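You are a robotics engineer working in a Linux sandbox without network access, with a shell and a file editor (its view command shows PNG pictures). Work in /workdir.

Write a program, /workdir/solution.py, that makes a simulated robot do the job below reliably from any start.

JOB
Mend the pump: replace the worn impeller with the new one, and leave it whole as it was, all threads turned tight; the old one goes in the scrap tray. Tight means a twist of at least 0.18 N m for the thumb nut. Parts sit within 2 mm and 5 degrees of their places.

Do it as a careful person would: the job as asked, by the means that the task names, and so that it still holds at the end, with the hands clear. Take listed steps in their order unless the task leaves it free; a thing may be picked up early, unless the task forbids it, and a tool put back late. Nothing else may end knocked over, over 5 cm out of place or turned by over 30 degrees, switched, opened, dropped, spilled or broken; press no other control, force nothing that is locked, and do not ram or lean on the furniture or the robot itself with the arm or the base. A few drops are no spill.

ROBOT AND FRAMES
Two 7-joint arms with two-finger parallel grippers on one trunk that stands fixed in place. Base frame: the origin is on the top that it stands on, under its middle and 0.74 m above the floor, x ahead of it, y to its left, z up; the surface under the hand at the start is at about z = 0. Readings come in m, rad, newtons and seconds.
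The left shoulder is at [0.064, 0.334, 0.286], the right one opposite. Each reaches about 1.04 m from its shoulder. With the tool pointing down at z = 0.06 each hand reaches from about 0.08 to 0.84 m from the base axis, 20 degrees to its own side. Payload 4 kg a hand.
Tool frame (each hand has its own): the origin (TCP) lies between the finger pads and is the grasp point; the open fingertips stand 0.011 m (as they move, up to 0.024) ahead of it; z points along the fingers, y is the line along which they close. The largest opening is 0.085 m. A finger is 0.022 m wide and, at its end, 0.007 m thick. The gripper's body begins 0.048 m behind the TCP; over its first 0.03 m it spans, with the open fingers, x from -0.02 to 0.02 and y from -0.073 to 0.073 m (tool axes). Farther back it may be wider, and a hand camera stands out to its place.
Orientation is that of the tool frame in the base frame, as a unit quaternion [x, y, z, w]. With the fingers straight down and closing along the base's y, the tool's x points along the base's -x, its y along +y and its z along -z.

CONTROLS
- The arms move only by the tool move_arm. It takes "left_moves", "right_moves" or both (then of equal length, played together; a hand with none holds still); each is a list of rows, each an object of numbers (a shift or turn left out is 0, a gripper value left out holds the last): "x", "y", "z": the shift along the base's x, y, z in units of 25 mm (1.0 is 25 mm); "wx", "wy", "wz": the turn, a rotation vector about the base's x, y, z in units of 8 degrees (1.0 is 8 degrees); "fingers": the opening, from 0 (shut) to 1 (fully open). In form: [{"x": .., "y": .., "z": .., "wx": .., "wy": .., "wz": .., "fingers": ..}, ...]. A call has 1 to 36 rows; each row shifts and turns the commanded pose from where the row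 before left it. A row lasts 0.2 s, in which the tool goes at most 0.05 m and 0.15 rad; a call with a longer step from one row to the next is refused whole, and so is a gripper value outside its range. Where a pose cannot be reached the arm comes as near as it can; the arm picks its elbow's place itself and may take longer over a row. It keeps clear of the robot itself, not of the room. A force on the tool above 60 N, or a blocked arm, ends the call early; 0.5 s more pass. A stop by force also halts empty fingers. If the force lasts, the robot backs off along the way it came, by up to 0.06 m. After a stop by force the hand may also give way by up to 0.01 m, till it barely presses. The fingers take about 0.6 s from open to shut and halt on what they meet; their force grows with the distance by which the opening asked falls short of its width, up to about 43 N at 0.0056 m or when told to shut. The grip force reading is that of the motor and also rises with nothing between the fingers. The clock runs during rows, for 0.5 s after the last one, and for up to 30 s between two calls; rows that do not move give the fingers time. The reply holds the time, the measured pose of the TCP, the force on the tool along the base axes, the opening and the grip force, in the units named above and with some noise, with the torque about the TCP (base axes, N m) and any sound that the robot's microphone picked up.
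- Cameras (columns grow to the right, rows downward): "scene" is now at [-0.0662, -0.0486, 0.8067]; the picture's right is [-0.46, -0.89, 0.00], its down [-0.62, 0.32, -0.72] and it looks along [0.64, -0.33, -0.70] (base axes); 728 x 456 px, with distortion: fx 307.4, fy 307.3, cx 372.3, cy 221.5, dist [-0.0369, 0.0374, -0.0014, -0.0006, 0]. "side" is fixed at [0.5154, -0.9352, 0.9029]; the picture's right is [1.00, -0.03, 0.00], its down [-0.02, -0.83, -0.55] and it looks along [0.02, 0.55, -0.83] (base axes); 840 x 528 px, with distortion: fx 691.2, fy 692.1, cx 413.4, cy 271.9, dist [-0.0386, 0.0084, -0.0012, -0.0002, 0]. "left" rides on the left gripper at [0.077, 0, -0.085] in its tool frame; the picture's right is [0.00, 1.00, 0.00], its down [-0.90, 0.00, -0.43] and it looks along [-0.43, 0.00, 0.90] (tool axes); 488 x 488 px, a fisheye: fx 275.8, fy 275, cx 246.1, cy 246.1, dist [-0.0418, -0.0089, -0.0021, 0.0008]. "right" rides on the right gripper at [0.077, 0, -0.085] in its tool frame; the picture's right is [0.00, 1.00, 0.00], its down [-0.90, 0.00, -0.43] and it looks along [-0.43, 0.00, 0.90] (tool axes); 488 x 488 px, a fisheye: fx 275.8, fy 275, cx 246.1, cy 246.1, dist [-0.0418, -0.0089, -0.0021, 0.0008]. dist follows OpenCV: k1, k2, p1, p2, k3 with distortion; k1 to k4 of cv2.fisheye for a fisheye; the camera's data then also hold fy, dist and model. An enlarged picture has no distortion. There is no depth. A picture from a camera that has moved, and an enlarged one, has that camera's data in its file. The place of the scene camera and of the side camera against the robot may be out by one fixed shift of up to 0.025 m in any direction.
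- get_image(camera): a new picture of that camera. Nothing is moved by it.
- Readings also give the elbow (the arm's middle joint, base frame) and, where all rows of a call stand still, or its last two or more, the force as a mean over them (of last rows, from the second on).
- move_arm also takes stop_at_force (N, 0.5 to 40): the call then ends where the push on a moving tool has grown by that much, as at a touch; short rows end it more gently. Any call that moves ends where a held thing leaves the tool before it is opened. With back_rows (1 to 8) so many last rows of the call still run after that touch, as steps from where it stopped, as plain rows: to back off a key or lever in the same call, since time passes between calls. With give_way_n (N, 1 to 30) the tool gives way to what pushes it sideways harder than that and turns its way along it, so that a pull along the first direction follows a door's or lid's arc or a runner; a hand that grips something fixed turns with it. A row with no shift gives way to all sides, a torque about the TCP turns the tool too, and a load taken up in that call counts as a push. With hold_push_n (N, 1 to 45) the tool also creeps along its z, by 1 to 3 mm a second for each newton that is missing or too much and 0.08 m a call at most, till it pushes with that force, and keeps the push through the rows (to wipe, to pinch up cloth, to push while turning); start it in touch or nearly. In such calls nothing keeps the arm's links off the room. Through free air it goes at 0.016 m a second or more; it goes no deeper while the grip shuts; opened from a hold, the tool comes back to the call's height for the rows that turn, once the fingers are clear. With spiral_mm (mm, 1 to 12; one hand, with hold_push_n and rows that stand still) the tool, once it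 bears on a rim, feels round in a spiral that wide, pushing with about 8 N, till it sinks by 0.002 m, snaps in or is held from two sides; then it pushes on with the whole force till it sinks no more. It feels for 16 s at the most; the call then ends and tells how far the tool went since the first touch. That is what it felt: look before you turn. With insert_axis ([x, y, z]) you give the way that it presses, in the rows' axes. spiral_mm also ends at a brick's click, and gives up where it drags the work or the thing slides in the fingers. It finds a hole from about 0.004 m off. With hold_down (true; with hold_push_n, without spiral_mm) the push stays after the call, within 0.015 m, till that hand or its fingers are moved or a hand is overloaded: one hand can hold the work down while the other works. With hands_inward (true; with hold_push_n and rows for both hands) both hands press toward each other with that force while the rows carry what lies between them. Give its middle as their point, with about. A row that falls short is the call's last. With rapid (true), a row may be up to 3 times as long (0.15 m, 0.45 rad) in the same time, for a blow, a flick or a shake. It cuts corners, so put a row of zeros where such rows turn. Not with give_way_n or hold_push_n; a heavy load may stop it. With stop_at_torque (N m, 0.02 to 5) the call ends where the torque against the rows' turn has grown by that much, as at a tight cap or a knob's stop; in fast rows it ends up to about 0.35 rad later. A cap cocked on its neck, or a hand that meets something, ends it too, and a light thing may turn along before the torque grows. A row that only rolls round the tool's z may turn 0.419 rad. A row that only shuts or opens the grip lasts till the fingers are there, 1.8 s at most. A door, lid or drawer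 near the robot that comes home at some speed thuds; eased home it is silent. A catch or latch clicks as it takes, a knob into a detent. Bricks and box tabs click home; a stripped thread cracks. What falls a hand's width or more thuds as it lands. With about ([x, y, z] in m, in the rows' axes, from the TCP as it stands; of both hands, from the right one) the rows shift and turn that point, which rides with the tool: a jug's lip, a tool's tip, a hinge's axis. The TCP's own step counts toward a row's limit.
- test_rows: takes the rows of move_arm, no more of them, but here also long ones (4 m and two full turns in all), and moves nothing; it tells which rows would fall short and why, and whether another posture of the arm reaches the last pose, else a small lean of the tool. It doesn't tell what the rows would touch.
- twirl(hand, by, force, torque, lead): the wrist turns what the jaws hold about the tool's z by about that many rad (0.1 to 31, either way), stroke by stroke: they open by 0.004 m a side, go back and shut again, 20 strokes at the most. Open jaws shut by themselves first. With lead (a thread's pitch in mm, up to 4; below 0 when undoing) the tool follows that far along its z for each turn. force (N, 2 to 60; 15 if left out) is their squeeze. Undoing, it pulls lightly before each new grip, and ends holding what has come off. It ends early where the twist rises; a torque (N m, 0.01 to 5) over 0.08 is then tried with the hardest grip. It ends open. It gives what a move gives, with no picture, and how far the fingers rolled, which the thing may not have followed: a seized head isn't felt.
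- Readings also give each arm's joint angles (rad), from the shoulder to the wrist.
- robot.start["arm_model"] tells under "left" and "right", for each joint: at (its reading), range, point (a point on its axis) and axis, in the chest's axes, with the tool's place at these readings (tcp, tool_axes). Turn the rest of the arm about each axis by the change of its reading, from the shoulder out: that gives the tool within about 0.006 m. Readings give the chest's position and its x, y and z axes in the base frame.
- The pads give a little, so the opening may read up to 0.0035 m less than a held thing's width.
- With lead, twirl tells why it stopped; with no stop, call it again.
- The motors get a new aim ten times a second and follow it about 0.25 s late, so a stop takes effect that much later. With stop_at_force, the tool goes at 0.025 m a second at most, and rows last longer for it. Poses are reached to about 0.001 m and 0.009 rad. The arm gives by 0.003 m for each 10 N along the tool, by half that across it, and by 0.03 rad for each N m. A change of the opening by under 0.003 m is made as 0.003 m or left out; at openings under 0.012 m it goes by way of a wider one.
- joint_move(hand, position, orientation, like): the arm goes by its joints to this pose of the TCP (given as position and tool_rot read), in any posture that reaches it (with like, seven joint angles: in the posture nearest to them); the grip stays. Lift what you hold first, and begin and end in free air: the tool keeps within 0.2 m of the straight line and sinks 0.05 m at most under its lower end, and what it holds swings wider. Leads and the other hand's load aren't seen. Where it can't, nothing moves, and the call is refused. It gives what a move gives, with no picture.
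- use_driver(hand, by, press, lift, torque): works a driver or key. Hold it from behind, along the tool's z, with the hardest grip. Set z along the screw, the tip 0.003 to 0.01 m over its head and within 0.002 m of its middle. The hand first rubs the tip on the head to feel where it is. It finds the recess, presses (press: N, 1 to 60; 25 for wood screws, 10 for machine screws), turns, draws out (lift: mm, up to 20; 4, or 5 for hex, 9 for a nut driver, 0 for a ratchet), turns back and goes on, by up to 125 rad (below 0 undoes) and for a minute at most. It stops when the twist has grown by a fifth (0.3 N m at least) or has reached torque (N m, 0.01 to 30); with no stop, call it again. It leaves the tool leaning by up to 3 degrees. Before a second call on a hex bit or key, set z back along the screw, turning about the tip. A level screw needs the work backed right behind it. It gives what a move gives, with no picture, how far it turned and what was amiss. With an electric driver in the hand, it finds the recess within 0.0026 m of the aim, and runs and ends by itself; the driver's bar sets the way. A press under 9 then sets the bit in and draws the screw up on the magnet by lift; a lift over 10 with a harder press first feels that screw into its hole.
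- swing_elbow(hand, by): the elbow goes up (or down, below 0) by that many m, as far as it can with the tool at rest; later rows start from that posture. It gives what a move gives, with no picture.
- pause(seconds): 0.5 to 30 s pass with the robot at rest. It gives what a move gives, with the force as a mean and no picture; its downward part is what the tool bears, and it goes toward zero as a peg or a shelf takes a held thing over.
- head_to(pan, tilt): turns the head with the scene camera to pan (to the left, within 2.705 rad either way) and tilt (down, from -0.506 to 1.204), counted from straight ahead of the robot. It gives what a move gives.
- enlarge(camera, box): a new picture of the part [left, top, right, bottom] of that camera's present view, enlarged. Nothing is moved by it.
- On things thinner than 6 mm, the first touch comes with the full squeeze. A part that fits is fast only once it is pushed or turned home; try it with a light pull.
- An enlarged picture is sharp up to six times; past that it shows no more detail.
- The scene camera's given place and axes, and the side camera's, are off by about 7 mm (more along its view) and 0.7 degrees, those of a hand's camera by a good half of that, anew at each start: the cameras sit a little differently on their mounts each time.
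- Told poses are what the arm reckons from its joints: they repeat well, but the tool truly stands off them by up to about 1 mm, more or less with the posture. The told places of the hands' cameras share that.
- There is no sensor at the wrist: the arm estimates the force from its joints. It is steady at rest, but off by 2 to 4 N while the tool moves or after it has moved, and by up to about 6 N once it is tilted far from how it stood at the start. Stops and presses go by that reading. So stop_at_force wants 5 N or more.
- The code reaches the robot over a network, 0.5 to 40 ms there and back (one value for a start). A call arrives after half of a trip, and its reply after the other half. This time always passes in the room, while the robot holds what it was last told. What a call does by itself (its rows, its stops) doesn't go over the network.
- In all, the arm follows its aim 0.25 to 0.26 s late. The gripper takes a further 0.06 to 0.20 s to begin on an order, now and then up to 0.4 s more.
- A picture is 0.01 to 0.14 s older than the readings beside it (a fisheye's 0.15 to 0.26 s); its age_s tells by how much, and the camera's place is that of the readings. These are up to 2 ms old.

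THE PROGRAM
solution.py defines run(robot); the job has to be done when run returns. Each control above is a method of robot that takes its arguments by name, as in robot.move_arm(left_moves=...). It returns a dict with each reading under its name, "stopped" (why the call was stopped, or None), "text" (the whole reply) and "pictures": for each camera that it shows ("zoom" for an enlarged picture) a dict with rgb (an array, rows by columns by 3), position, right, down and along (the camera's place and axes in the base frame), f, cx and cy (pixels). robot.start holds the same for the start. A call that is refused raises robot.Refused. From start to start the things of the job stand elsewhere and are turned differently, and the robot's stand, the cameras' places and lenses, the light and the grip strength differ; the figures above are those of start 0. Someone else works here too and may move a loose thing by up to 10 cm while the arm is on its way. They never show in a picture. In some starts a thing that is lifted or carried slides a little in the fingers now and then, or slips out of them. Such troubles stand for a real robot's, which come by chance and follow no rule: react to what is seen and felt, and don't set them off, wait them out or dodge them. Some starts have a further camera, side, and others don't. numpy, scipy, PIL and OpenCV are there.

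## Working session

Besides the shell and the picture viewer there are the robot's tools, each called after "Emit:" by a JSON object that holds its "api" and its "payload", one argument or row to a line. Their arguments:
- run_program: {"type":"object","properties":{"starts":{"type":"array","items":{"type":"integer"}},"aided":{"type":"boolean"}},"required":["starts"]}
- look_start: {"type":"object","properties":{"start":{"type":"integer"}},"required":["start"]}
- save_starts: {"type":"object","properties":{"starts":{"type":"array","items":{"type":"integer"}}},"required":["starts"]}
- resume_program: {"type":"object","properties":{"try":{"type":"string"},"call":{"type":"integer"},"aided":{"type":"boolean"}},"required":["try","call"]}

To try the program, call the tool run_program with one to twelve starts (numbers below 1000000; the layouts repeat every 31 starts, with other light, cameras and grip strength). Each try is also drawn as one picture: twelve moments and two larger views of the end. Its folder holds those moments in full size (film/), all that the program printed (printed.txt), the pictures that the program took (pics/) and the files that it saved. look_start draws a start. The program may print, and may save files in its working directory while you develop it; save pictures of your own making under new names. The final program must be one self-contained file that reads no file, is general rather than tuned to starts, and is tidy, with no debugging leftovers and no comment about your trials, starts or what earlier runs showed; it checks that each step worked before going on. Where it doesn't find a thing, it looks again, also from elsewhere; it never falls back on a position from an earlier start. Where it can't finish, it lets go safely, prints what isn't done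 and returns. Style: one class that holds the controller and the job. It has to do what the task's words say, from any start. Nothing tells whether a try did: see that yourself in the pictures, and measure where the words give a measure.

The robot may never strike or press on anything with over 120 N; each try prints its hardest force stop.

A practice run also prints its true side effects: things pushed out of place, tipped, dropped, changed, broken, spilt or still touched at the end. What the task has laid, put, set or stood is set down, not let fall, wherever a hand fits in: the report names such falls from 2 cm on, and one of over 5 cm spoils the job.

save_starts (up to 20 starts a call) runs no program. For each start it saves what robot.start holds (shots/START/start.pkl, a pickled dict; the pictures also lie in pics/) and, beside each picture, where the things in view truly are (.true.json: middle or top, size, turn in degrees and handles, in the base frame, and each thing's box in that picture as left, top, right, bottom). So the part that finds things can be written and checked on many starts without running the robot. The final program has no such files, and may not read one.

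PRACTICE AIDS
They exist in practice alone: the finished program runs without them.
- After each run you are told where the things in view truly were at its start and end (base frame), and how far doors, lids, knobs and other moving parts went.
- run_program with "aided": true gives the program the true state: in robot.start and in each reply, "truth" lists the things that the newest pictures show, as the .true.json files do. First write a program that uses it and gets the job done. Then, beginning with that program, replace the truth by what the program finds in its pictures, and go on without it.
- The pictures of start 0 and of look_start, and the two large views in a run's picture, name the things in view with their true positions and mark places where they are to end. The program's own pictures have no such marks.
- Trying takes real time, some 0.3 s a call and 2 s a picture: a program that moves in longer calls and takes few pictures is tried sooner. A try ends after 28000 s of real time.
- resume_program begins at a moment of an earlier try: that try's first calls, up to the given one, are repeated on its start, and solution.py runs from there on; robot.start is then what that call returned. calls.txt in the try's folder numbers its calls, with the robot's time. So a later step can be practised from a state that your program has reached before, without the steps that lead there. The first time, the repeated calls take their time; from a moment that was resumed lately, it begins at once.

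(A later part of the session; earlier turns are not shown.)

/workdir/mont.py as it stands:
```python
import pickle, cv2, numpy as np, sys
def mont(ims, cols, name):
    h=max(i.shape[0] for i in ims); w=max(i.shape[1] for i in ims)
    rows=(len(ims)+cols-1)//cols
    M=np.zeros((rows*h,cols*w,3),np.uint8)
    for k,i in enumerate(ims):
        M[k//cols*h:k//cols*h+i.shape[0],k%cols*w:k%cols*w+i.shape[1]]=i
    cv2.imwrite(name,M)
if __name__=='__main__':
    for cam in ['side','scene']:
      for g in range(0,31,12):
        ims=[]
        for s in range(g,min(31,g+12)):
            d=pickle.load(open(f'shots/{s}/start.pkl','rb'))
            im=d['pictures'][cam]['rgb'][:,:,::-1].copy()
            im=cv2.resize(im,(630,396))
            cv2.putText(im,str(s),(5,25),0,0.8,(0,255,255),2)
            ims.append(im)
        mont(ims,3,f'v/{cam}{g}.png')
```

```bash
cd /workdir; grep -v "^\[{" runs/004_start0/printed.txt | head -30 | cut -c1-230; ls runs/004_start0/pics/*.png; cat > mm.py <<'E'
import sys,cv2
from mont import mont
cols=int(sys.argv[1]); h=int(sys.argv[2]); ims=[]
for f in sys.argv[3:]:
    im=cv2.imread(f)
    if h: im=cv2.resize(im,(int(im.shape[1]*h/im.shape[0]),h),interpolation=cv2.INTER_AREA)
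    cv2.putText(im,f.split('/')[-1][:-4],(5,18),0,0.55,(0,255,255),1); ims.append(im)
mont(ims,cols,'v/m.png')
E
python3 mm.py 3 500 runs/004_start0/pics/0[1-9]*.png
```

```text
a t 1.8 [0.4781, -0.4271, 0.1997] rv [ 0.12 -0.12 46.05] F [-0.8, 2.2, 2.5] T [-0.37, -0.12, 0.05] w 0.0853 gf 0.1 j7 -1.724 stop None ["right joints allow a turn about the tool's z of: [1.745, -6.283]"]
again t 2.5 [0.478, -0.4267, 0.2001] rv [-0.24  0.24 45.9 ] F [-0.5, 2.0, 0.5] T [-0.34, -0.09, 0.06] w 0.0853 gf 0.0 j7 -1.735 stop None ["right joints allow a turn about the tool's z of: [1.745, -6.283]"]
again t 3.2 [0.4778, -0.4271, 0.2001] rv [ 0.12 -0.24 45.28] F [-0.8, 0.8, 1.5] T [-0.04, -0.17, 0.05] w 0.0853 gf 0.0 j7 -1.733 stop None ["right joints allow a turn about the tool's z of: [1.745, -6.283]"]
again t 4.0 [0.4778, -0.4271, 0.2001] rv [ 0.12 -0.24 45.9 ] F [-1.1, 1.1, 1.9] T [-0.07, -0.19, 0.05] w 0.0853 gf 0.0 j7 -1.726 stop None ["right joints allow a turn about the tool's z of: [1.745, -6.283]"]
zero t 4.7 [0.4778, -0.427, 0.2001] rv [ 0.12 -0.24 45.8 ] F [-1.0, 1.1, 2.1] T [-0.08, -0.19, 0.05] w 0.0853 gf 0.0 j7 -1.726 stop None ["right joints allow a turn about the tool's z of: [1.745, -6.283]"]
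zero t 5.5 [0.4778, -0.4271, 0.2001] rv [ 0.12 -0.24 45.8 ] F [-1.1, 1.1, 2.0] T [-0.07, -0.2, 0.05] w 0.0853 gf 0.1 j7 -1.726 stop None ["right joints allow a turn about the tool's z of: [1.745, -6.283]"]
zero t 6.2 [0.4778, -0.427, 0.2001] rv [ 0.12 -0.24 45.8 ] F [-1.1, 1.1, 1.9] T [-0.06, -0.19, 0.06] w 0.0853 gf 0.1 j7 -1.726 stop None ["right joints allow a turn about the tool's z of: [1.745, -6.283]"]
+x .3 t 6.9 [0.4778, -0.4271, 0.2001] rv [ 0.12 -0.24 45.8 ] F [-1.1, 1.2, 2.2] T [-0.09, -0.2, 0.05] w 0.0853 gf 0.1 j7 -1.726 stop None ["right joints allow a turn about the tool's z of: [1.745, -6.283]"]
+x .3 t 7.7 [0.4778, -0.4271, 0.2001] rv [ 0.12 -0.24 45.8 ] F [-1.2, 1.1, 2.1] T [-0.07, -0.21, 0.05] w 0.0853 gf 0.1 j7 -1.726 stop None ["right joints allow a turn about the tool's z of: [1.745, -6.283]"]
+x .3 t 8.4 [0.4786, -0.4266, 0.2] rv [ 0.12 -0.24 45.8 ] F [-2.1, 1.8, 2.1] T [-0.19, -0.33, 0.08] w 0.0853 gf 0.0 j7 -1.728 stop None ["right joints allow a turn about the tool's z of: [1.745, -6.283]"]
+x .3 t 9.1 [0.4786, -0.4266, 0.2002] rv [ 0.12 -0.24 45.8 ] F [-2.0, 1.6, 2.2] T [-0.15, -0.32, 0.06] w 0.0853 gf 0.1 j7 -1.728 stop None ["right joints allow a turn about the tool's z of: [1.745, -6.283]"]
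-x .3 t 9.9 [0.4786, -0.4266, 0.2001] rv [ 0.12 -0.24 45.8 ] F [-2.3, 1.7, 2.2] T [-0.18, -0.36, 0.08] w 0.0853 gf 0.1 j7 -1.728 stop None ["right joints allow a turn about the tool's z of: [1.745, -6.283]"]
-x .3 t 10.6 [0.4786, -0.4266, 0.2001] rv [ 0.12 -0.24 45.8 ] F [-2.2, 1.7, 2.1] T [-0.17, -0.34, 0.07] w 0.0853 gf 0.2 j7 -1.728 stop None ["right joints allow a turn about the tool's z of: [1.745, -6.283]"]
-x .3 t 11.3 [0.4786, -0.4266, 0.2001] rv [ 0.12 -0.24 45.8 ] F [-2.1, 1.5, 2.1] T [-0.14, -0.34, 0.08] w 0.0853 gf 0.0 j7 -1.728 stop None ["right joints allow a turn about the tool's z of: [1.745, -6.283]"]
-x .3 t 12.1 [0.4786, -0.4266, 0.2001] rv [ 0.12 -0.24 45.8 ] F [-2.0, 1.8, 2.3] T [-0.18, -0.33, 0.07] w 0.0853 gf 0.2 j7 -1.728 stop None ["right joints allow a turn about the tool's z of: [1.745, -6.283]"]
shut t 13.6 [0.478, -0.4265, 0.2002] rv [-0.24  0.12 46.16] F [-1.6, 0.0, 1.0] T [0.07, -0.28, 0.05] w 0.0 gf 34.7 j7 -1.728 stop None ["right joints allow a turn about the tool's z of: [1.745, -6.283]"]
 t 14.5 [0.4779, -0.4275, 0.16] rv [ 0.47  0.12 45.64] F [-1.6, 0.4, 0.7] T [0.03, -0.31, 0.13] w 0.0 gf 34.5 j7 -1.677 stop None ["right joints allow a turn about the tool's z of: [1.745, -6.283]"]
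touch t 17.1 [0.4781, -0.4272, 0.147] rv [ 0.12 -0.24 45.8 ] F [0.7, 0.6, 0.1] T [-0.01, -0.09, 0.17] w 0.0 gf 32.6 j7 -1.66 stop stopped in row 10 (right hand): the force on the tool changed by as much as was asked; the commanded
 t 18.1 [0.478, -0.4273, 0.147] rv [ 0.12 -0.24 45.8 ] F [0.6, 0.4, -0.4] T [0.01, -0.1, 0.16] w 0.0 gf 34.4 j7 -1.66 stop None []
 t 20.2 [0.4775, -0.4273, 0.1702] rv [-0.24  0.12 45.8 ] F [-0.9, 0.3, -1.3] T [0.04, -0.22, 0.01] w 0.0401 gf 0.1 j7 -1.698 stop None ["right joints allow a turn about the tool's z of: [1.745, -6.283]"]
 t 21.6 [0.4781, -0.4269, 0.1363] rv [-0.12  0.12 45.8 ] F [-1.3, 2.4, -0.2] T [-0.21, -0.22, 0.26] w 0.0401 gf 0.1 j7 -1.658 stop None ["right joints allow a turn about the tool's z of: [1.745, -6.283]"]
 t 22.4 [0.4785, -0.4263, 0.1375] rv [ 0.35  0.   45.8 ] F [-0.8, 1.9, 0.9] T [-0.2, -0.22, 0.1] w 0.0401 gf 0.1 j7 -1.653 stop None ["right joints allow a turn about the tool's z of: [1.745, -6.283]"]
grip t 23.7 [0.4788, -0.4271, 0.1379] rv [ 0.12 -0.12 45.8 ] F [1.5, -0.7, 1.4] T [0.06, 0.01, 0.19] w 0.0258 gf 42.5 j7 -1.653 stop None ["right joints allow a turn about the tool's z of: [1.745, -6.283]"]
 t 24.7 [0.4788, -0.4271, 0.1379] rv [ 0.   -0.12 45.8 ] F [1.9, -1.1, 0.9] T [-0.33, -0.41, 0.04] w 0.0258 gf 42.5 j7 -1.653 stop None []
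twirl t 59.7 [0.4785, -0.4273, 0.1383] rv [  -0.29   -0.   -135.48] F [-0.7, 1.3, 1.6] T [-0.2, -0.16, 0.07] w 0.0388 gf 0.0 j7 0.932 stop None ['fingers rolled: -6.283', 'strokes: 4']
t: 59.7
left_position: [0.4556, -0.0611, 0.4087]
left_tool_rot: [0.0, 1.0, 0.0, 0.0]
left_ft_force: [-0.2, -0.2, 0.0]
left_mean force: [-0.23, -0.07, -0.05]
runs/004_start0/pics/000_left.png
runs/004_start0/pics/000_right.png
runs/004_start0/pics/000_scene.png
runs/004_start0/pics/000_side.png
runs/004_start0/pics/023_zoom.png
runs/004_start0/pics/026_right.png
runs/004_start0/pics/030_right.png
runs/004_start0/pics/031_zoom.png
runs/004_start0/pics/034_right.png
runs/004_start0/pics/037_right.png
runs/004_start0/pics/038_zoom.png
```

View /workdir/v/m.png

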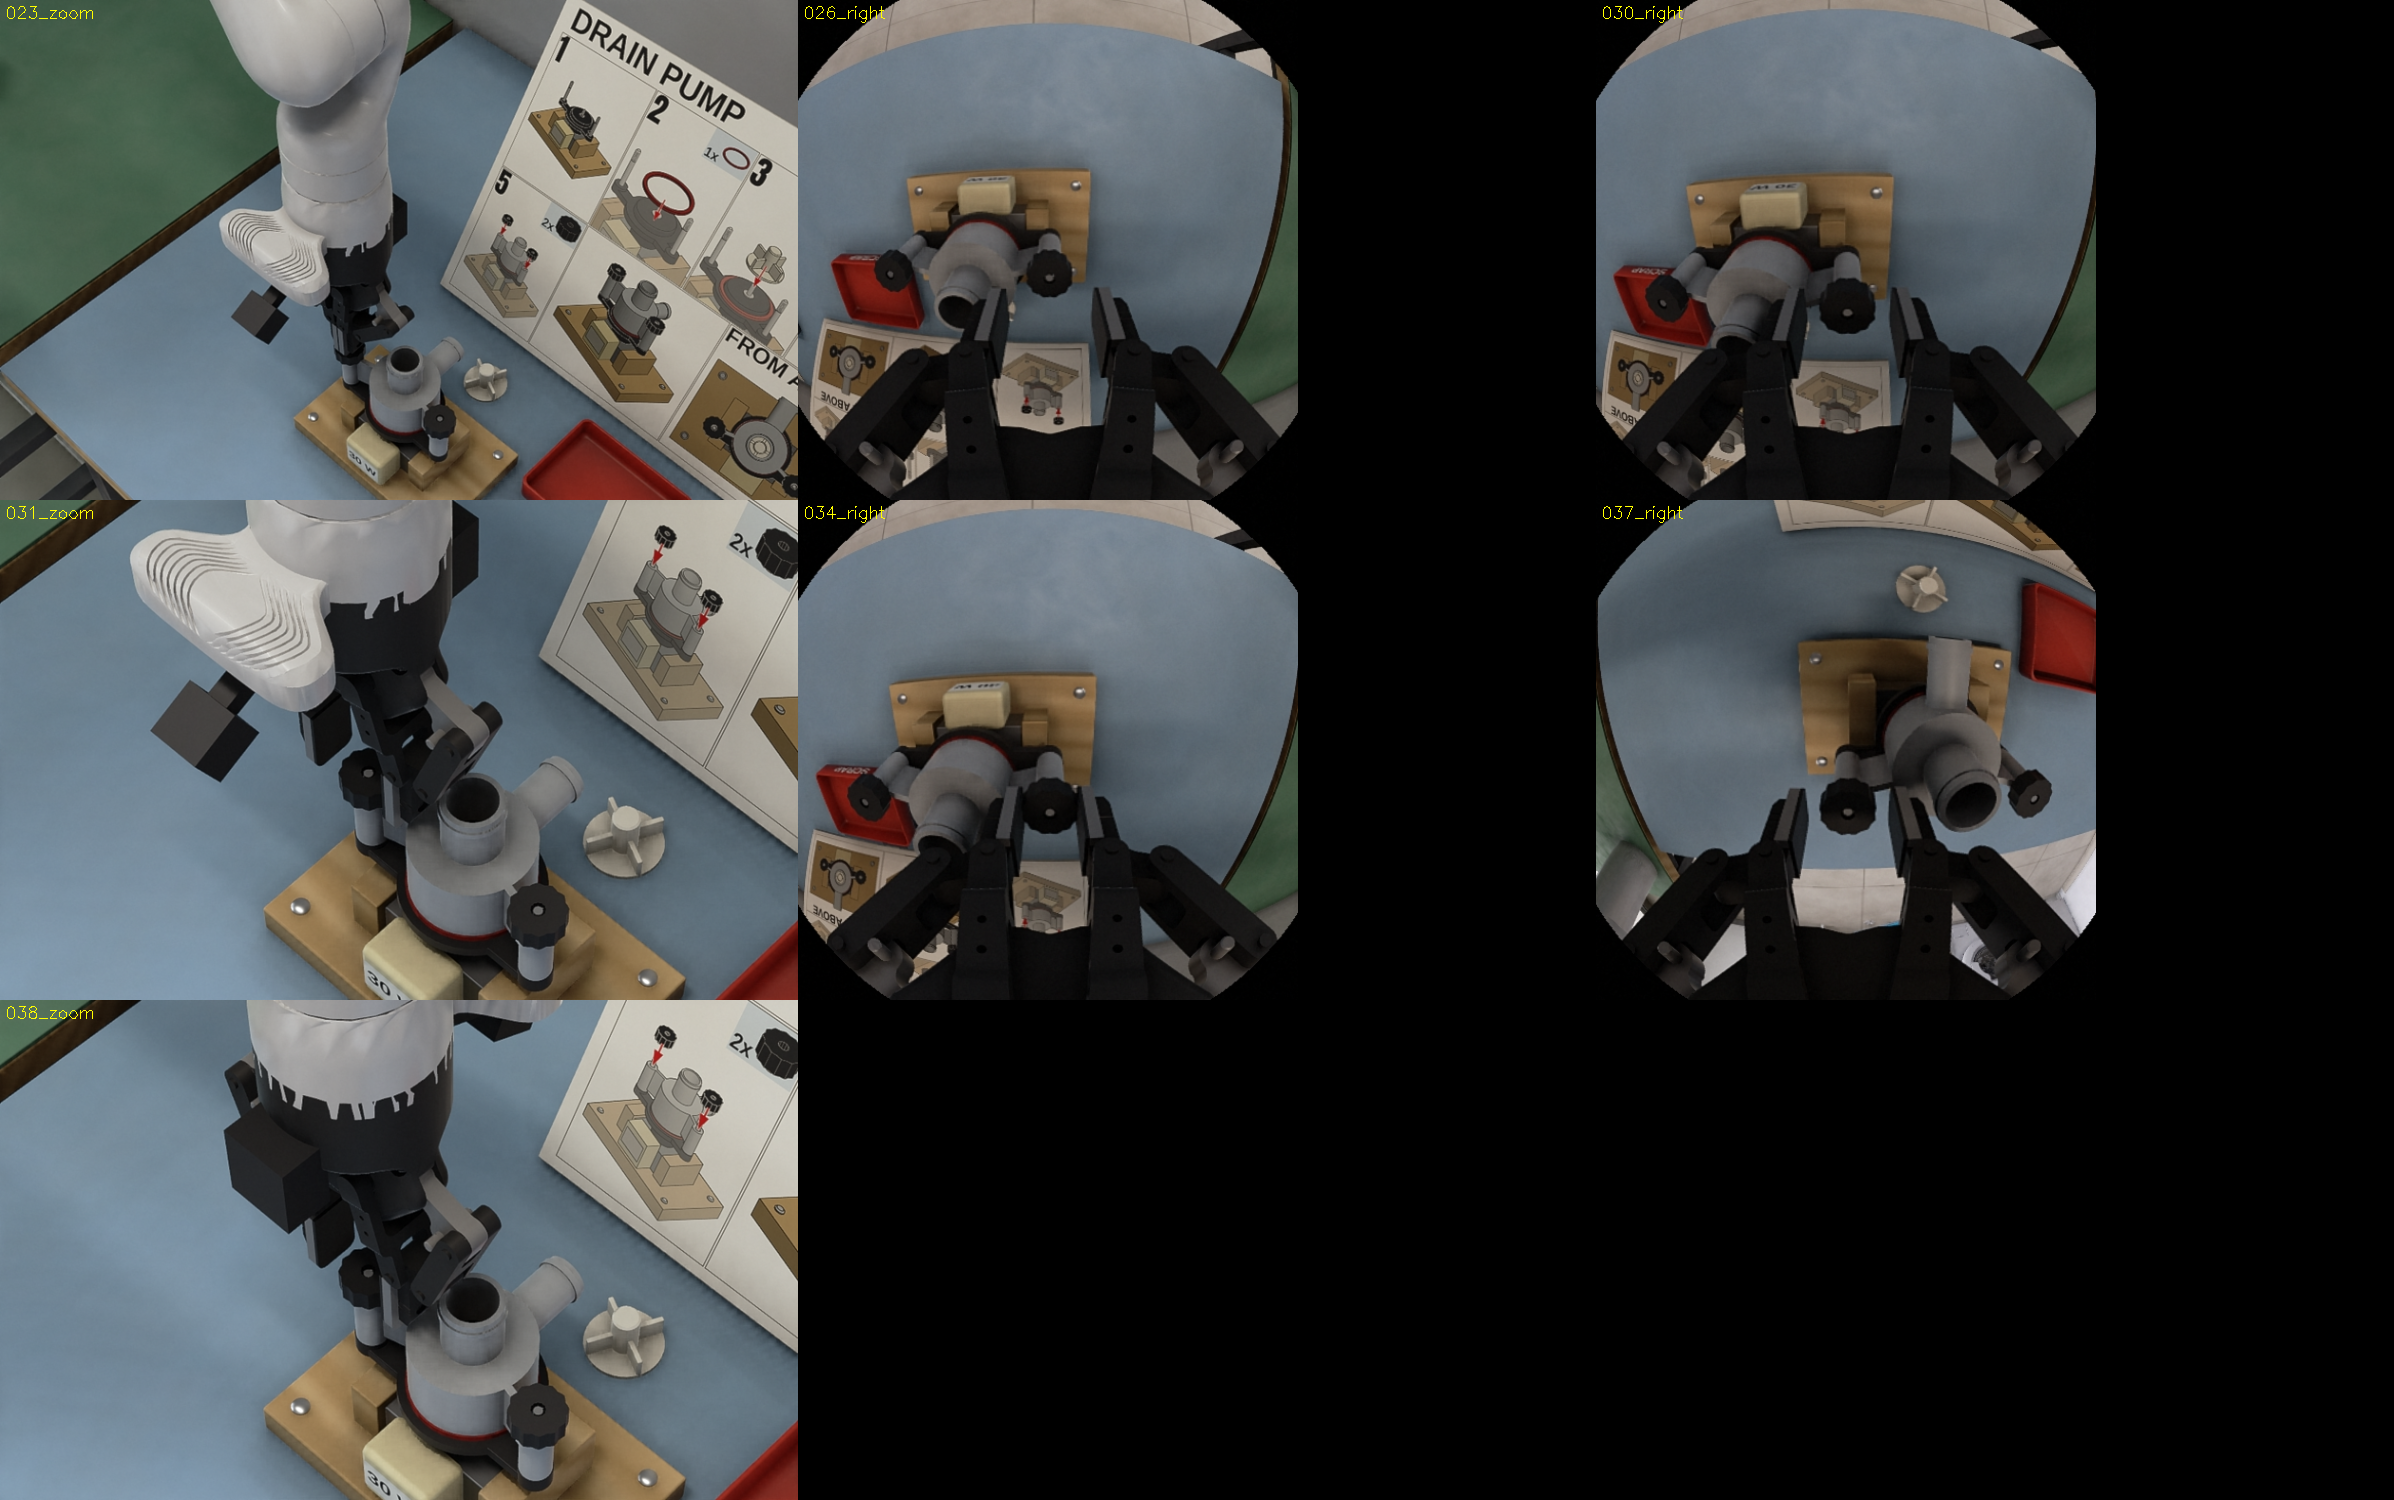

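```bash
cd /workdir; grep "^touch" runs/004_start0/printed.txt | cut -c150-; cat > base.py <<'E'
import numpy as np, pickle, cv2
from scipy.spatial.transform import Rotation as Rot
DOWN=np.diag([-1.,1,-1])
def Rz(a): return Rot.from_rotvec([0,0,a]).as_matrix()
def down(yaw): return Rz(yaw)@DOWN
def wrap(a): return (a+np.pi)%(2*np.pi)-np.pi
def project(p,X):
    X=np.asarray(X,float).reshape(-1,3); c=(X-np.array(p['position']))@np.array([p['right'],p['down'],p['along']],float).T
    if p.get('model')=='fisheye':
        r=np.hypot(c[:,0],c[:,1])+1e-12; th=np.arctan2(r,c[:,2]); k=p['dist']
        td=th*(1+k[0]*th**2+k[1]*th**4+k[2]*th**6+k[3]*th**8)
        return np.c_[p['f']*td*c[:,0]/r+p['cx'],p['fy']*td*c[:,1]/r+p['cy']]
    return c[:,:2]/c[:,2:]*p['f']+[p['cx'],p['cy']]
class C:
    def __init__(s,robot,hand='right'):
        s.r=robot; s.h=hand; s.last=robot.start
        if 't' not in s.last: s.last=robot.pause(seconds=.5)
        s.sync(); s.yw=None
        s.lens=dict(model='fisheye',f=275.8,fy=275.,cx=246.1,cy=246.1,dist=[-0.0418,-0.0089,-0.0021,0.0008])
    def sync(s): s.cp=s.pos; s.cR=s.R
    def keep(s,r):
        if 't' in r: s.last=r
        return r
    @property
    def pos(s): return np.array(s.last[s.h+'_position'])
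    @property
    def R(s): return Rot.from_quat(s.last[s.h+'_tool_rot']).as_matrix()
    @property
    def yaw(s):
        M=s.cR@DOWN; return (np.arctan2(M[1,0],M[0,0])+0.8)%(2*np.pi)-0.8
    def show(s,tag=''):
        l=s.last;h=s.h
        extra=[x for x in l['text'].split('\n') if not x.startswith(('left_','right_','chest','head','t:','right joints','left joints'))]
        M=s.R
        print(tag,'t',l['t'],l[h+'_position'],'tilt',np.degrees(M[:2,2]).round(1),'yaw %.1f'%np.degrees(np.arctan2(-M[1,0],-M[0,0])),'F',l[h+'_ft_force'],'T',l[h+'_wrist_torque'],'w',l[h+'_gripper_width'],'gf',l[h+'_finger_force'],'j7',l[h+'_joint angles'][6],l['stopped'] or '',extra or '')
    def rows(s,d,w=(0,0,0),n=1,fingers=None):
        d=np.array(d,float)/n/.025; w=np.degrees(np.array(w,float))/n/8
        row=dict(x=d[0],y=d[1],z=d[2],wx=w[0],wy=w[1],wz=w[2]); row={k:float(v) for k,v in row.items()}
        if fingers is not None: row['fingers']=fingers
        return [dict(row) for _ in range(n)]
    def send(s,rows,**k):
        r=s.keep(s.r.move_arm(**{s.h+'_moves':rows},**k))
        for q in rows:
            s.cp=s.cp+.025*np.array([q.get(a,0) for a in 'xyz'])
            s.cR=Rot.from_rotvec(np.radians(8)*np.array([q.get('w'+a,0) for a in 'xyz'])).as_matrix()@s.cR
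        if r['stopped'] or 'hold_push_n' in k or 'give_way_n' in k: s.sync()
        return r
    def go(s,p,yaw=None,step=.03,fingers=None,**k):
        if yaw is not None and abs(yaw-s.yaw)>2.5:
            s.go((s.cp+np.array(p))/2,(yaw+s.yaw)/2,step)
        d=np.array(p)-s.cp; w=np.zeros(3) if yaw is None else Rot.from_matrix(down(yaw)@s.cR.T).as_rotvec()
        n=int(max(1,np.ceil(np.linalg.norm(d)/step),np.ceil(np.linalg.norm(w)/.14)))
        return s.send(s.rows(d,w,n,fingers),**k)
    def grip(s,w): return s.send([{'fingers':float(np.clip(w/.085,0,1))}])
    def twirl(s,**k):
        r=s.keep(s.r.twirl(hand=s.h,**k)); s.sync(); s.show('twirl'); return r
    def truth(s,names=('thumb nut',),cam='side'):
        r=s.r.get_image(camera=cam); print('   TRUTH',[(t['name'],t['centre'],t['yaw'],t['tilt']) for t in r['truth'] if t['name'] in names and 'centre' in t]); return r['truth']
    def zoom(s,X,half):
        R=s.R; a=np.array([-.43,0,.903]); dn=np.array([-.903,0,-.43])
        p=dict(s.lens,position=s.pos+R@[.077,0,-.085],right=R[:,1],down=R@dn,along=R@a)
        u,v=project(p,X)[0]; u=np.clip(u,half,487-half); v=np.clip(v,half,487-half)
        return s.r.enlarge(camera=s.h,box=[int(u-half),int(v-half),int(u+half),int(v+half)])
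    def side(s,X,half):
        p=dict(position=[0.5154,-0.9352,0.9029],right=[0.9996,-0.0292,0.],down=[-0.0244,-0.8339,-0.5514],along=[0.0161,0.5512,-0.8342],f=691.2,cx=413.4,cy=271.9)
        u,v=project(p,X)[0]
        return s.r.enlarge(camera='side',box=[int(u-half*1.6),int(v-half),int(u+half*1.6),int(v+half)])
E
cat base.py > solution.py; cat >> solution.py <<'E'
def run(robot):
    c=C(robot)
    for i in range(12):
        r=c.twirl(by=-6.28,force=30,lead=-1.0); c.truth()
        if c.last['right_gripper_width']<.03: break
    c.go(c.cp+[0,0,.03],step=.005); c.show('up'); c.truth()
    c.zoom(c.pos-[0,0,.02],60)
    c.zoom([.478,-.427,.115],45)
E
```

```text
right hand): the force on the tool changed by as much as was asked; the commanded pose now lies on the row's line, as far along as the tool got ["right joints allow a turn about the tool's z of: [1.745, -6.283]", "stopped in row 10 (right hand): the force on the tool changed by as much as was asked; the commanded pose now lies on the row's line, as far along as the tool got"]
```

Emit:
{"api": "resume_program", "payload": {
  "try": "004_start0",
  "call": 31,
  "aided": true
}}

```text
start 0: the program ran to its end; ended at 274 s after 16 calls; force stops 0; side effects: pump nut0 is still touched; picture: runs/005_start0/film.png
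truly, at the start (base frame, m): pump gasket middle [0.523, -0.453, 0.074], turned -45.0 degrees; pump housing middle [0.534, -0.442, 0.107], turned -45.0 degrees; new impeller middle [0.598, -0.39, 0.013], turned 108.0 degrees; thumb nut middle [0.478, -0.427, 0.116], turned -45.0 degrees; thumb nut middle [0.549, -0.498, 0.116], turned -45.0 degrees; scrap tray top [0.692, -0.515, 0.004], turned -46.0 degrees; scrap tray middle [0.692, -0.515, 0.013], turned -46.0 degrees; pump leaflet middle [0.777, -0.359, 0.133], turned -45.0 degrees
truly, at the end (base frame, m): pump gasket middle [0.523, -0.453, 0.074], turned -45.0 degrees; pump housing middle [0.534, -0.442, 0.107], turned -45.0 degrees; new impeller middle [0.598, -0.39, 0.013], turned 108.0 degrees; thumb nut middle [0.479, -0.427, 0.158], turned 112.0 degrees; thumb nut middle [0.549, -0.498, 0.116], turned -45.0 degrees; scrap tray top [0.692, -0.515, 0.004], turned -46.0 degrees; scrap tray middle [0.692, -0.515, 0.013], turned -46.0 degrees; pump leaflet middle [0.777, -0.359, 0.133], turned -45.0 degrees
twirl t 100.1 [0.4784, -0.4272, 0.1392] tilt [-0.4 -0. ] yaw -135.9 F [-1.4, 1.5, 0.4] T [-0.16, -0.27, 0.03] w 0.0388 gf 0.0 j7 0.771  ['fingers rolled: -6.283', 'strokes: 4']
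   TRUTH [('thumb nut', [0.478, -0.427, 0.118], -46.0, 0), ('thumb nut', [0.549, -0.498, 0.116], -45.0, 0)]
twirl t 140.6 [0.4787, -0.4275, 0.1405] tilt [-1.1  0.2] yaw -136.1 F [-1.7, 1.2, 0.2] T [-0.1, -0.36, 0.02] w 0.0388 gf 0.1 j7 0.778  ['fingers rolled: -6.283', 'strokes: 4']
   TRUTH [('thumb nut', [0.478, -0.427, 0.119], -47.0, 0), ('thumb nut', [0.549, -0.498, 0.116], -45.0, 0)]
twirl t 180.8 [0.479, -0.4273, 0.1422] tilt [-1.3  0.7] yaw -136.3 F [-0.6, 1.4, -0.8] T [-0.01, -0.17, -0.06] w 0.0388 gf 0.1 j7 0.778  ['fingers rolled: -6.283', 'strokes: 4']
   TRUTH [('thumb nut', [0.478, -0.427, 0.12], -47.0, 0), ('thumb nut', [0.549, -0.498, 0.116], -45.0, 0)]
twirl t 221.0 [0.479, -0.4277, 0.1433] tilt [-1.5  1.4] yaw -136.4 F [-1.8, 1.7, 0.2] T [-0.16, -0.45, -0.01] w 0.0388 gf 0.0 j7 0.789  ['fingers rolled: -6.283', 'strokes: 4']
   TRUTH [('thumb nut', [0.478, -0.427, 0.121], -47.0, 0), ('thumb nut', [0.549, -0.498, 0.116], -45.0, 0)]
twirl t 262.5 [0.479, -0.4273, 0.1441] tilt [-1.4  1.1] yaw -136.5 F [-1.1, 0.1, 0.7] T [0.09, -0.22, 0.0] w 0.0388 gf 0.0 j7 0.77  ['fingers rolled: -6.283', 'strokes: 4']
   TRUTH [('thumb nut', [0.478, -0.427, 0.122], -47.0, 0), ('thumb nut', [0.549, -0.498, 0.116], -45.0, 0)]
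twirl t 271.7 [0.4796, -0.4279, 0.1497] tilt [-1.4  1.2] yaw 23.4 F [-1.0, 1.0, -1.4] T [-0.22, -0.22, 0.01] w 0.0258 gf 43.3 j7 3.005 it has come off its thread and is still held ['fingers rolled: -2.793', 'strokes: 2', 'stopped: it has come off its thread and is still held']
   TRUTH [('thumb nut', [0.479, -0.427, 0.128], 112.0, 3), ('thumb nut', [0.549, -0.498, 0.116], -45.0, 0)]
up t 273.5 [0.4791, -0.4276, 0.1803] tilt [-1.4  1.1] yaw 23.4 F [-1.3, 1.9, -1.7] T [-0.18, -0.18, -0.06] w 0.0258 gf 42.8 j7 2.981  
   TRUTH [('thumb nut', [0.479, -0.427, 0.158], 112.0, 3), ('thumb nut', [0.549, -0.498, 0.116], -45.0, 0)]
```

```bash
cd /workdir; python3 mm.py 2 0 runs/005_start0/pics/*zoom.png; ls runs/005_start0/pics/*zoom.png; tail -4 runs/005_start0/calls.txt
```

```text
runs/005_start0/pics/057_zoom.png
runs/005_start0/pics/058_zoom.png
44 273.5 s move_arm
45 273.6 s get_image
46 273.6 s enlarge
47 273.7 s enlarge
```

View /workdir/v/m.png

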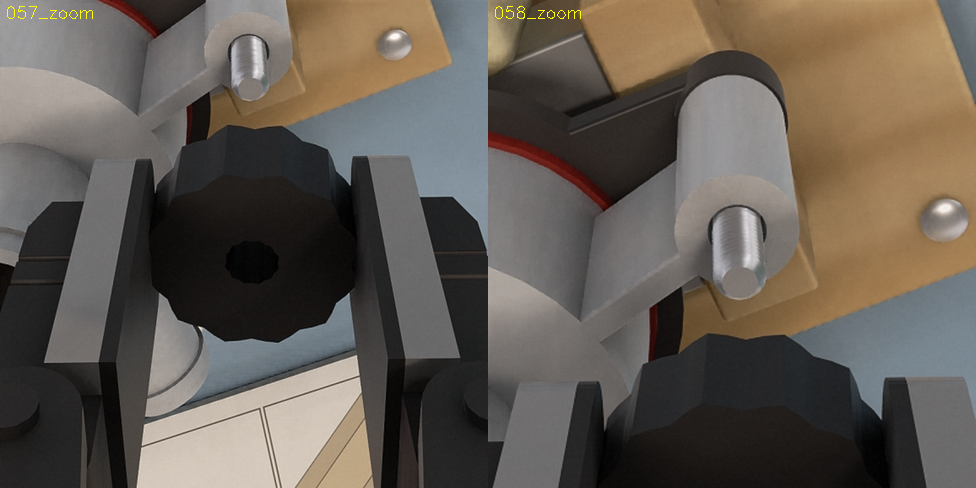

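```bash
cd /workdir; cat base.py > solution.py; cat >> solution.py <<'E'
P0=np.array([.523,-.453,0])
def W(x,y,z): return P0+Rz(-np.pi/4)@[x,y,z]
def run(robot):
    c=C(robot)
    c.go(W(-.14,0,.18),.8); c.go(W(-.14,0,.04)); c.go(W(-.14,0,.02),step=.002,stop_at_force=5); c.show('nut down')
    c.grip(.04); c.truth(); c.go(W(-.14,0,.2))
    c.go(W(.05,0,.2),.8); c.go(W(.05,0,.137),step=.01); c.show('at nut 2')
    c.twirl(by=-31,force=20,lead=-1.0); c.truth()
    c.go(c.cp,c.yaw)
    c.twirl(by=-31,force=20,lead=-1.0); c.truth()
    c.go(c.cp+[0,0,.03],step=.005); c.show('up'); c.truth()
    c.go(W(-.14,-.07,.18),.8); c.go(W(-.14,-.07,.04)); c.go(W(-.14,-.07,.02),step=.002,stop_at_force=5); c.show('nut down')
    c.grip(.04); c.truth(); c.go(W(-.14,-.07,.2))
    c.go(W(0,0,.2),np.pi/4); c.zoom(W(0,0,.11),90)
    c.go(W(0,0,.143),step=.01); c.show('at housing')
    c.grip(0); c.show('grip')
    c.go(W(0,0,.153),step=.001); c.show('lift')
    c.go(W(0,0,.21),step=.005); c.show('lift'); c.truth(('pump housing','pump gasket','worn impeller'))
    robot.get_image(camera='right'); c.side(W(0,0,.12),70)
    c.go(W(-.05,-.125,.21)); c.go(W(-.05,-.125,.08)); c.go(W(-.05,-.125,.05),step=.002,stop_at_force=5); c.show('housing down')
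    c.grip(.045); c.go(W(-.05,-.125,.2)); c.truth(('pump housing','pump gasket','worn impeller'))
    c.go(W(0,0,.16)); c.zoom(W(0,0,.09),70); c.side(W(0,0,.09),45)
E
```

```text
(no output)
```

Emit:
{"api": "resume_program", "payload": {
  "try": "005_start0",
  "call": 44,
  "aided": true
}}

```text
start 0: the program ran to its end; ended at 326 s after 39 calls; force stops 0; side effects: pump housing is still touched; picture: runs/006_start0/film.png
truly, at the start (base frame, m): pump gasket middle [0.523, -0.453, 0.074], turned -45.0 degrees; pump housing middle [0.534, -0.442, 0.107], turned -45.0 degrees; new impeller middle [0.598, -0.39, 0.013], turned 108.0 degrees; thumb nut middle [0.478, -0.427, 0.116], turned -45.0 degrees; thumb nut middle [0.549, -0.498, 0.116], turned -45.0 degrees; scrap tray top [0.692, -0.515, 0.004], turned -46.0 degrees; scrap tray middle [0.692, -0.515, 0.013], turned -46.0 degrees; pump leaflet middle [0.777, -0.359, 0.133], turned -45.0 degrees
truly, at the end (base frame, m): pump gasket middle [0.523, -0.453, 0.074], turned -45.0 degrees; pump housing middle [0.534, -0.442, 0.107], turned -45.0 degrees; new impeller middle [0.598, -0.39, 0.013], turned 108.0 degrees; thumb nut middle [0.424, -0.354, 0.007], turned 135.0 degrees; thumb nut middle [0.549, -0.498, 0.116], turned -45.0 degrees; scrap tray top [0.692, -0.515, 0.004], turned -46.0 degrees; scrap tray middle [0.692, -0.515, 0.013], turned -46.0 degrees; pump leaflet middle [0.777, -0.359, 0.133], turned -45.0 degrees
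.2 j7 3.06  
twirl t 287.6 [0.5081, -0.4386, 0.1581] tilt [ 1.1 -0.8] yaw 45.8 F [-3.3, 1.1, 0.3] T [0.04, -0.65, -0.02] w 0.0 gf 34.0 j7 3.074 the jaws are shut, and hold nothing ['fingers rolled: 0.0', 'strokes: 0', 'stopped: the jaws are shut, and hold nothing']
   TRUTH [('thumb nut', [0.424, -0.354, 0.007], 135.0, 0), ('thumb nut', [0.549, -0.498, 0.116], -45.0, 0)]
twirl t 290.6 [0.5072, -0.4374, 0.1579] tilt [0. 0.] yaw 45.4 F [-2.7, -0.6, -1.4] T [0.23, -0.52, 0.06] w 0.0 gf 35.0 j7 3.058 the jaws are shut, and hold nothing ['fingers rolled: 0.0', 'strokes: 0', 'stopped: the jaws are shut, and hold nothing']
   TRUTH [('thumb nut', [0.424, -0.354, 0.007], 135.0, 0), ('thumb nut', [0.549, -0.498, 0.116], -45.0, 0)]
up t 292.5 [0.5062, -0.4356, 0.1871] tilt [0. 0.] yaw 45.4 F [-1.5, -1.4, -1.1] T [0.29, -0.34, -0.11] w 0.0 gf 34.0 j7 3.065  
   TRUTH [('thumb nut', [0.424, -0.354, 0.007], 135.0, 0), ('thumb nut', [0.549, -0.498, 0.116], -45.0, 0)]
nut down t 298.3 [0.3749, -0.4033, 0.0241] tilt [-0.1 -0. ] yaw 46.3 F [-1.8, 1.2, 1.2] T [-0.04, -0.25, -0.03] w 0.0 gf 34.9 j7 2.733 stopped in row 10 (right hand): the force on the tool changed by as much as was asked; the commanded pose now lies on the row's line, as far along as the tool got ["stopped in row 10 (right hand): the force on the tool changed by as much as was asked; the commanded pose now lies on the row's line, as far along as the tool got"]
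   TRUTH [('thumb nut', [0.424, -0.354, 0.007], 135.0, 0), ('thumb nut', [0.549, -0.498, 0.116], -45.0, 0)]
at housing t 305.5 [0.5014, -0.4472, 0.1571] tilt [ 1.7 -1.7] yaw 44.4 F [6.0, -5.6, 26.2] T [-0.81, -0.74, 0.09] w 0.0432 gf 9.7 j7 3.051  
grip t 306.8 [0.5029, -0.4498, 0.1622] tilt [ 2.4 -1.1] yaw 44.0 F [11.4, -10.2, 32.7] T [-0.41, -0.81, -0.13] w 0.0 gf 32.8 j7 3.056  
lift t 309.6 [0.4974, -0.4434, 0.1525] tilt [ 0.1 -0.2] yaw 44.9 F [-1.1, 1.3, -0.5] T [-0.18, -0.23, -0.1] w 0.0 gf 33.0 j7 3.063  
lift t 313.2 [0.4964, -0.443, 0.2085] tilt [ 0.1 -0.2] yaw 44.4 F [-0.8, 1.9, 0.5] T [-0.26, -0.28, -0.1] w 0.0 gf 32.6 j7 3.058  
   TRUTH [('pump gasket', [0.523, -0.453, 0.074], -45.0, 0), ('pump housing', [0.534, -0.442, 0.107], -45.0, 0), ('worn impeller', [0.523, -0.453, 0.093], -45.0, 0)]
housing down t 320.4 [0.374, -0.4967, 0.0484] tilt [ 0.1 -0.3] yaw 44.9 F [-1.7, 1.9, 1.0] T [-0.18, -0.36, 0.11] w 0.0 gf 32.9 j7 3.044  
   TRUTH [('pump gasket', [0.523, -0.453, 0.074], -45.0, 0), ('pump housing', [0.534, -0.442, 0.107], -45.0, 0)]
```

```bash
cd /workdir; d=$(ls -d runs/* | tail -1); ls $d/pics/*.png | tail -12
```

```text
runs/006_start0/pics/063_side.png
runs/006_start0/pics/068_side.png
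runs/006_start0/pics/071_side.png
runs/006_start0/pics/074_side.png
runs/006_start0/pics/079_side.png
runs/006_start0/pics/082_zoom.png
runs/006_start0/pics/088_side.png
runs/006_start0/pics/089_right.png
runs/006_start0/pics/090_zoom.png
runs/006_start0/pics/096_side.png
runs/006_start0/pics/098_zoom.png
runs/006_start0/pics/099_zoom.png
```

```bash
cd /workdir; cut -c1-200 runs/006_start0/printed.txt | head -8; grep -n "" runs/006_start0/calls.txt | sed -n 44,56p | tr '\n' ';'; cat runs/006_start0/calls.txt | head -3
```

```text
nut down t 278.5 [0.4238, -0.3537, 0.0293] tilt [-0.2  0.2] yaw 46.0 F [-0.7, 0.3, 1.1] T [0.08, -0.11, 0.12] w 0.0258 gf 42.7 j7 2.786 stopped in row 8 (right hand): the force on the tool changed by 
   TRUTH [('thumb nut', [0.424, -0.354, 0.007], 135.0, 0), ('thumb nut', [0.549, -0.498, 0.116], -45.0, 0)]
at nut 2 t 285.0 [0.5104, -0.4401, 0.1544] tilt [ 2.4 -1.4] yaw 44.9 F [12.9, -9.8, 28.7] T [-0.73, -0.83, 0.11] w 0.0445 gf 14.2 j7 3.06  
twirl t 287.6 [0.5081, -0.4386, 0.1581] tilt [ 1.1 -0.8] yaw 45.8 F [-3.3, 1.1, 0.3] T [0.04, -0.65, -0.02] w 0.0 gf 34.0 j7 3.074 the jaws are shut, and hold nothing ['fingers rolled: 0.0', 'strokes:
   TRUTH [('thumb nut', [0.424, -0.354, 0.007], 135.0, 0), ('thumb nut', [0.549, -0.498, 0.116], -45.0, 0)]
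twirl t 290.6 [0.5072, -0.4374, 0.1579] tilt [0. 0.] yaw 45.4 F [-2.7, -0.6, -1.4] T [0.23, -0.52, 0.06] w 0.0 gf 35.0 j7 3.058 the jaws are shut, and hold nothing ['fingers rolled: 0.0', 'strokes: 0'
   TRUTH [('thumb nut', [0.424, -0.354, 0.007], 135.0, 0), ('thumb nut', [0.549, -0.498, 0.116], -45.0, 0)]
up t 292.5 [0.5062, -0.4356, 0.1871] tilt [0. 0.] yaw 45.4 F [-1.5, -1.4, -1.1] T [0.29, -0.34, -0.11] w 0.0 gf 34.0 j7 3.065  
44:44 273.5 s move_arm;45:45 274.9 s move_arm;46:46 276.4 s move_arm;47:47 278.5 s move_arm;48:48 279.5 s move_arm;49:49 279.5 s get_image;50:50 281.4 s move_arm;51:51 283.0 s move_arm;52:52 285.0 s move_arm;53:53 287.6 s twirl;54:54 287.6 s get_image;55:55 288.5 s move_arm;56:56 290.6 s twirl;1 1.8 s move_arm
2 2.5 s move_arm
3 3.2 s move_arm
```

```bash
cd /workdir; python3 - <<'E'
s=open('base.py').read()
s=s.replace("""        M=s.cR@DOWN; return (np.arctan2(M[1,0],M[0,0])+0.8)%(2*np.pi)-0.8
""","""        M=s.cR@DOWN; return np.arctan2(M[1,0],M[0,0])
    @property
    def j7(s): return s.last[s.h+'_joint angles'][6]*(1 if s.h=='right' else -1)
""")
a=s.index("    def go("); b=s.index("    def grip(")
s=s[:a]+'''    def go(s,p,yaw=None,step=.03,fingers=None,**k):
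        d=np.array(p)-s.cp; turn=0
        if yaw is not None:
            turn=wrap(s.j7+wrap(yaw-s.yaw))-s.j7
            if abs(turn)>1: s.roll(turn); turn=0
        w=np.zeros(3) if yaw is None else Rot.from_matrix(down(yaw)@s.cR.T).as_rotvec()
        n=int(max(1,np.ceil(np.linalg.norm(d)/step),np.ceil(np.linalg.norm(w)/.14)))
        r=s.send(s.rows(d,w,n,fingers),**k)
        if not k and np.linalg.norm(s.pos-p)>.003: s.show('SHORT'); raise SystemExit
        return r
    def roll(s,a,step=.4,**k):
        return s.send(s.rows([0,0,0],-s.cR[:,2]*a,int(np.ceil(abs(a)/step))),**k)
'''+s[b:]
s=s.replace("l['stopped'] or '',extra or '')","(l['stopped'] or '')[:70],[e for e in extra if not e.startswith('stopped')] or '')")
open('base.py','w').write(s)
E
cat base.py > solution.py; cat >> solution.py <<'E'
P0=np.array([.523,-.453,0])
def W(x,y,z): return P0+Rz(-np.pi/4)@[x,y,z]
def run(robot):
    c=C(robot)
    c.go(W(-.14,0,.18),.8); c.show(); c.go(W(-.14,0,.04)); c.go(W(-.14,0,.02),step=.002,stop_at_force=5); c.show('nut down')
    c.grip(.04); c.go(W(-.14,0,.2))
    c.go(W(.05,0,.2),.8); c.show()
    c.roll(-2.6-c.j7); c.show('wound')
    c.go(W(.05,0,.137),step=.01); c.show('at nut 2')
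    tot=0
    while tot<7*6.28:
        if tot: c.grip(.036); c.roll(-2.6-c.j7); c.go(W(.05,0,.137+tot/6283)); c.show('back')
        c.grip(0)
        a=2.6-c.j7; c.roll(a); tot+=a; c.show('turned %.2f'%(tot/6.283))
    c.truth()
    c.go(c.cp+[0,0,.03],step=.005,stop_at_force=6); c.show('up'); c.truth()
    c.go(W(-.14,-.07,.18),.8); c.go(W(-.14,-.07,.04)); c.go(W(-.14,-.07,.02),step=.002,stop_at_force=5); c.show('nut down')
    c.grip(.04); c.truth(); c.go(W(-.14,-.07,.2))
    c.go(W(0,0,.2),np.pi/4); c.zoom(W(0,0,.11),90)
    c.go(W(0,0,.143),step=.01); c.show('at housing')
    c.grip(0); c.show('grip')
    c.go(W(0,0,.153),step=.001,stop_at_force=30); c.show('lift')
    c.go(W(0,0,.21),step=.005); c.show('lift'); c.truth(('pump housing','pump gasket','worn impeller'))
    robot.get_image(camera='right'); c.side(W(0,0,.12),70)
    c.go(W(-.03,-.125,.21)); c.go(W(-.03,-.125,.08)); c.go(W(-.03,-.125,.05),step=.002,stop_at_force=5); c.show('housing down')
    c.grip(.045); c.go(W(-.03,-.125,.2)); c.truth(('pump housing','pump gasket','worn impeller'))
    c.go(W(0,0,.16)); c.zoom(W(0,0,.09),70); c.side(W(0,0,.09),45)
E
```

```text
(no output)
```

Emit:
{"api": "resume_program", "payload": {
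  "try": "005_start0",
  "call": 44,
  "aided": true
}}

```text
start 0: the program ran to its end; ended at 292 s after 9 calls; force stops 0; side effects: pump nut1 is still touched; picture: runs/007_start0/film.png
truly, at the start (base frame, m): pump gasket middle [0.523, -0.453, 0.074], turned -45.0 degrees; pump housing middle [0.534, -0.442, 0.107], turned -45.0 degrees; new impeller middle [0.598, -0.39, 0.013], turned 108.0 degrees; thumb nut middle [0.478, -0.427, 0.116], turned -45.0 degrees; thumb nut middle [0.549, -0.498, 0.116], turned -45.0 degrees; scrap tray top [0.692, -0.515, 0.004], turned -46.0 degrees; scrap tray middle [0.692, -0.515, 0.013], turned -46.0 degrees; pump leaflet middle [0.777, -0.359, 0.133], turned -45.0 degrees
truly, at the end (base frame, m): pump gasket middle [0.523, -0.453, 0.074], turned -45.0 degrees; pump housing middle [0.534, -0.442, 0.107], turned -45.0 degrees; new impeller middle [0.598, -0.39, 0.013], turned 108.0 degrees; thumb nut middle [0.423, -0.354, 0.007], turned 135.0 degrees; thumb nut middle [0.549, -0.498, 0.116], turned -45.0 degrees; worn impeller middle [0.523, -0.453, 0.093], turned -45.0 degrees; scrap tray top [0.692, -0.515, 0.004], turned -46.0 degrees; scrap tray middle [0.692, -0.515, 0.013], turned -46.0 degrees; pump leaflet middle [0.777, -0.359, 0.133], turned -45.0 degrees
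 t 280.1 [0.4237, -0.3532, 0.1799] tilt [ 0.  -0.1] yaw 45.8 F [-0.8, 0.3, -0.2] T [0.06, -0.32, 0.11] w 0.0258 gf 42.7 j7 -1.312  
nut down t 283.9 [0.4239, -0.3541, 0.0291] tilt [0. 0.] yaw 45.8 F [-2.6, 1.4, -0.3] T [-0.27, -0.43, 0.16] w 0.0258 gf 42.7 j7 -1.187 stopped in row 8 (right hand): the force on the tool changed by as muc 
 t 288.6 [0.5585, -0.4886, 0.2001] tilt [-0.   0.1] yaw 45.8 F [-2.4, 1.4, -1.8] T [-0.21, -0.49, 0.05] w 0.0394 gf 0.1 j7 -1.438  
wound t 290.2 [0.559, -0.488, 0.2004] tilt [0.2 0.1] yaw -20.9 F [-2.9, 1.3, 0.6] T [-0.12, -0.49, 0.1] w 0.0394 gf 0.1 j7 -2.433  
SHORT t 292.2 [0.5576, -0.4908, 0.1445] tilt [ 0.  -0.5] yaw -20.8 F [-4.7, -1.6, 13.7] T [-0.07, 0.05, 0.11] w 0.0408 gf 3.3 j7 -2.389
```

```bash
cd /workdir; d=$(ls -d runs/* | tail -1); ls $d/pics/*.png | tail -8; cut -c1-190 $d/printed.txt | head -24; tail -1 $d/calls.txt
```

```text
 t 280.1 [0.4237, -0.3532, 0.1799] tilt [ 0.  -0.1] yaw 45.8 F [-0.8, 0.3, -0.2] T [0.06, -0.32, 0.11] w 0.0258 gf 42.7 j7 -1.312  
nut down t 283.9 [0.4239, -0.3541, 0.0291] tilt [0. 0.] yaw 45.8 F [-2.6, 1.4, -0.3] T [-0.27, -0.43, 0.16] w 0.0258 gf 42.7 j7 -1.187 stopped in row 8 (right hand): the force on the tool ch
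 t 288.6 [0.5585, -0.4886, 0.2001] tilt [-0.   0.1] yaw 45.8 F [-2.4, 1.4, -1.8] T [-0.21, -0.49, 0.05] w 0.0394 gf 0.1 j7 -1.438  
wound t 290.2 [0.559, -0.488, 0.2004] tilt [0.2 0.1] yaw -20.9 F [-2.9, 1.3, 0.6] T [-0.12, -0.49, 0.1] w 0.0394 gf 0.1 j7 -2.433  
SHORT t 292.2 [0.5576, -0.4908, 0.1445] tilt [ 0.  -0.5] yaw -20.8 F [-4.7, -1.6, 13.7] T [-0.07, 0.05, 0.11] w 0.0408 gf 3.3 j7 -2.389  
53 292.2 s move_armls: cannot access 'runs/007_start0/pics/*.png': No such file or directory
```

```bash
cd /workdir; sed -i 's/W(.05,0,/W(.0502,-.0135,/g' solution.py; sed -i 's/P0=np.array(\[.523,-.453,0\])/P0=np.array([.5230,-.4530,0])/' solution.py
```

```text
(no output)
```

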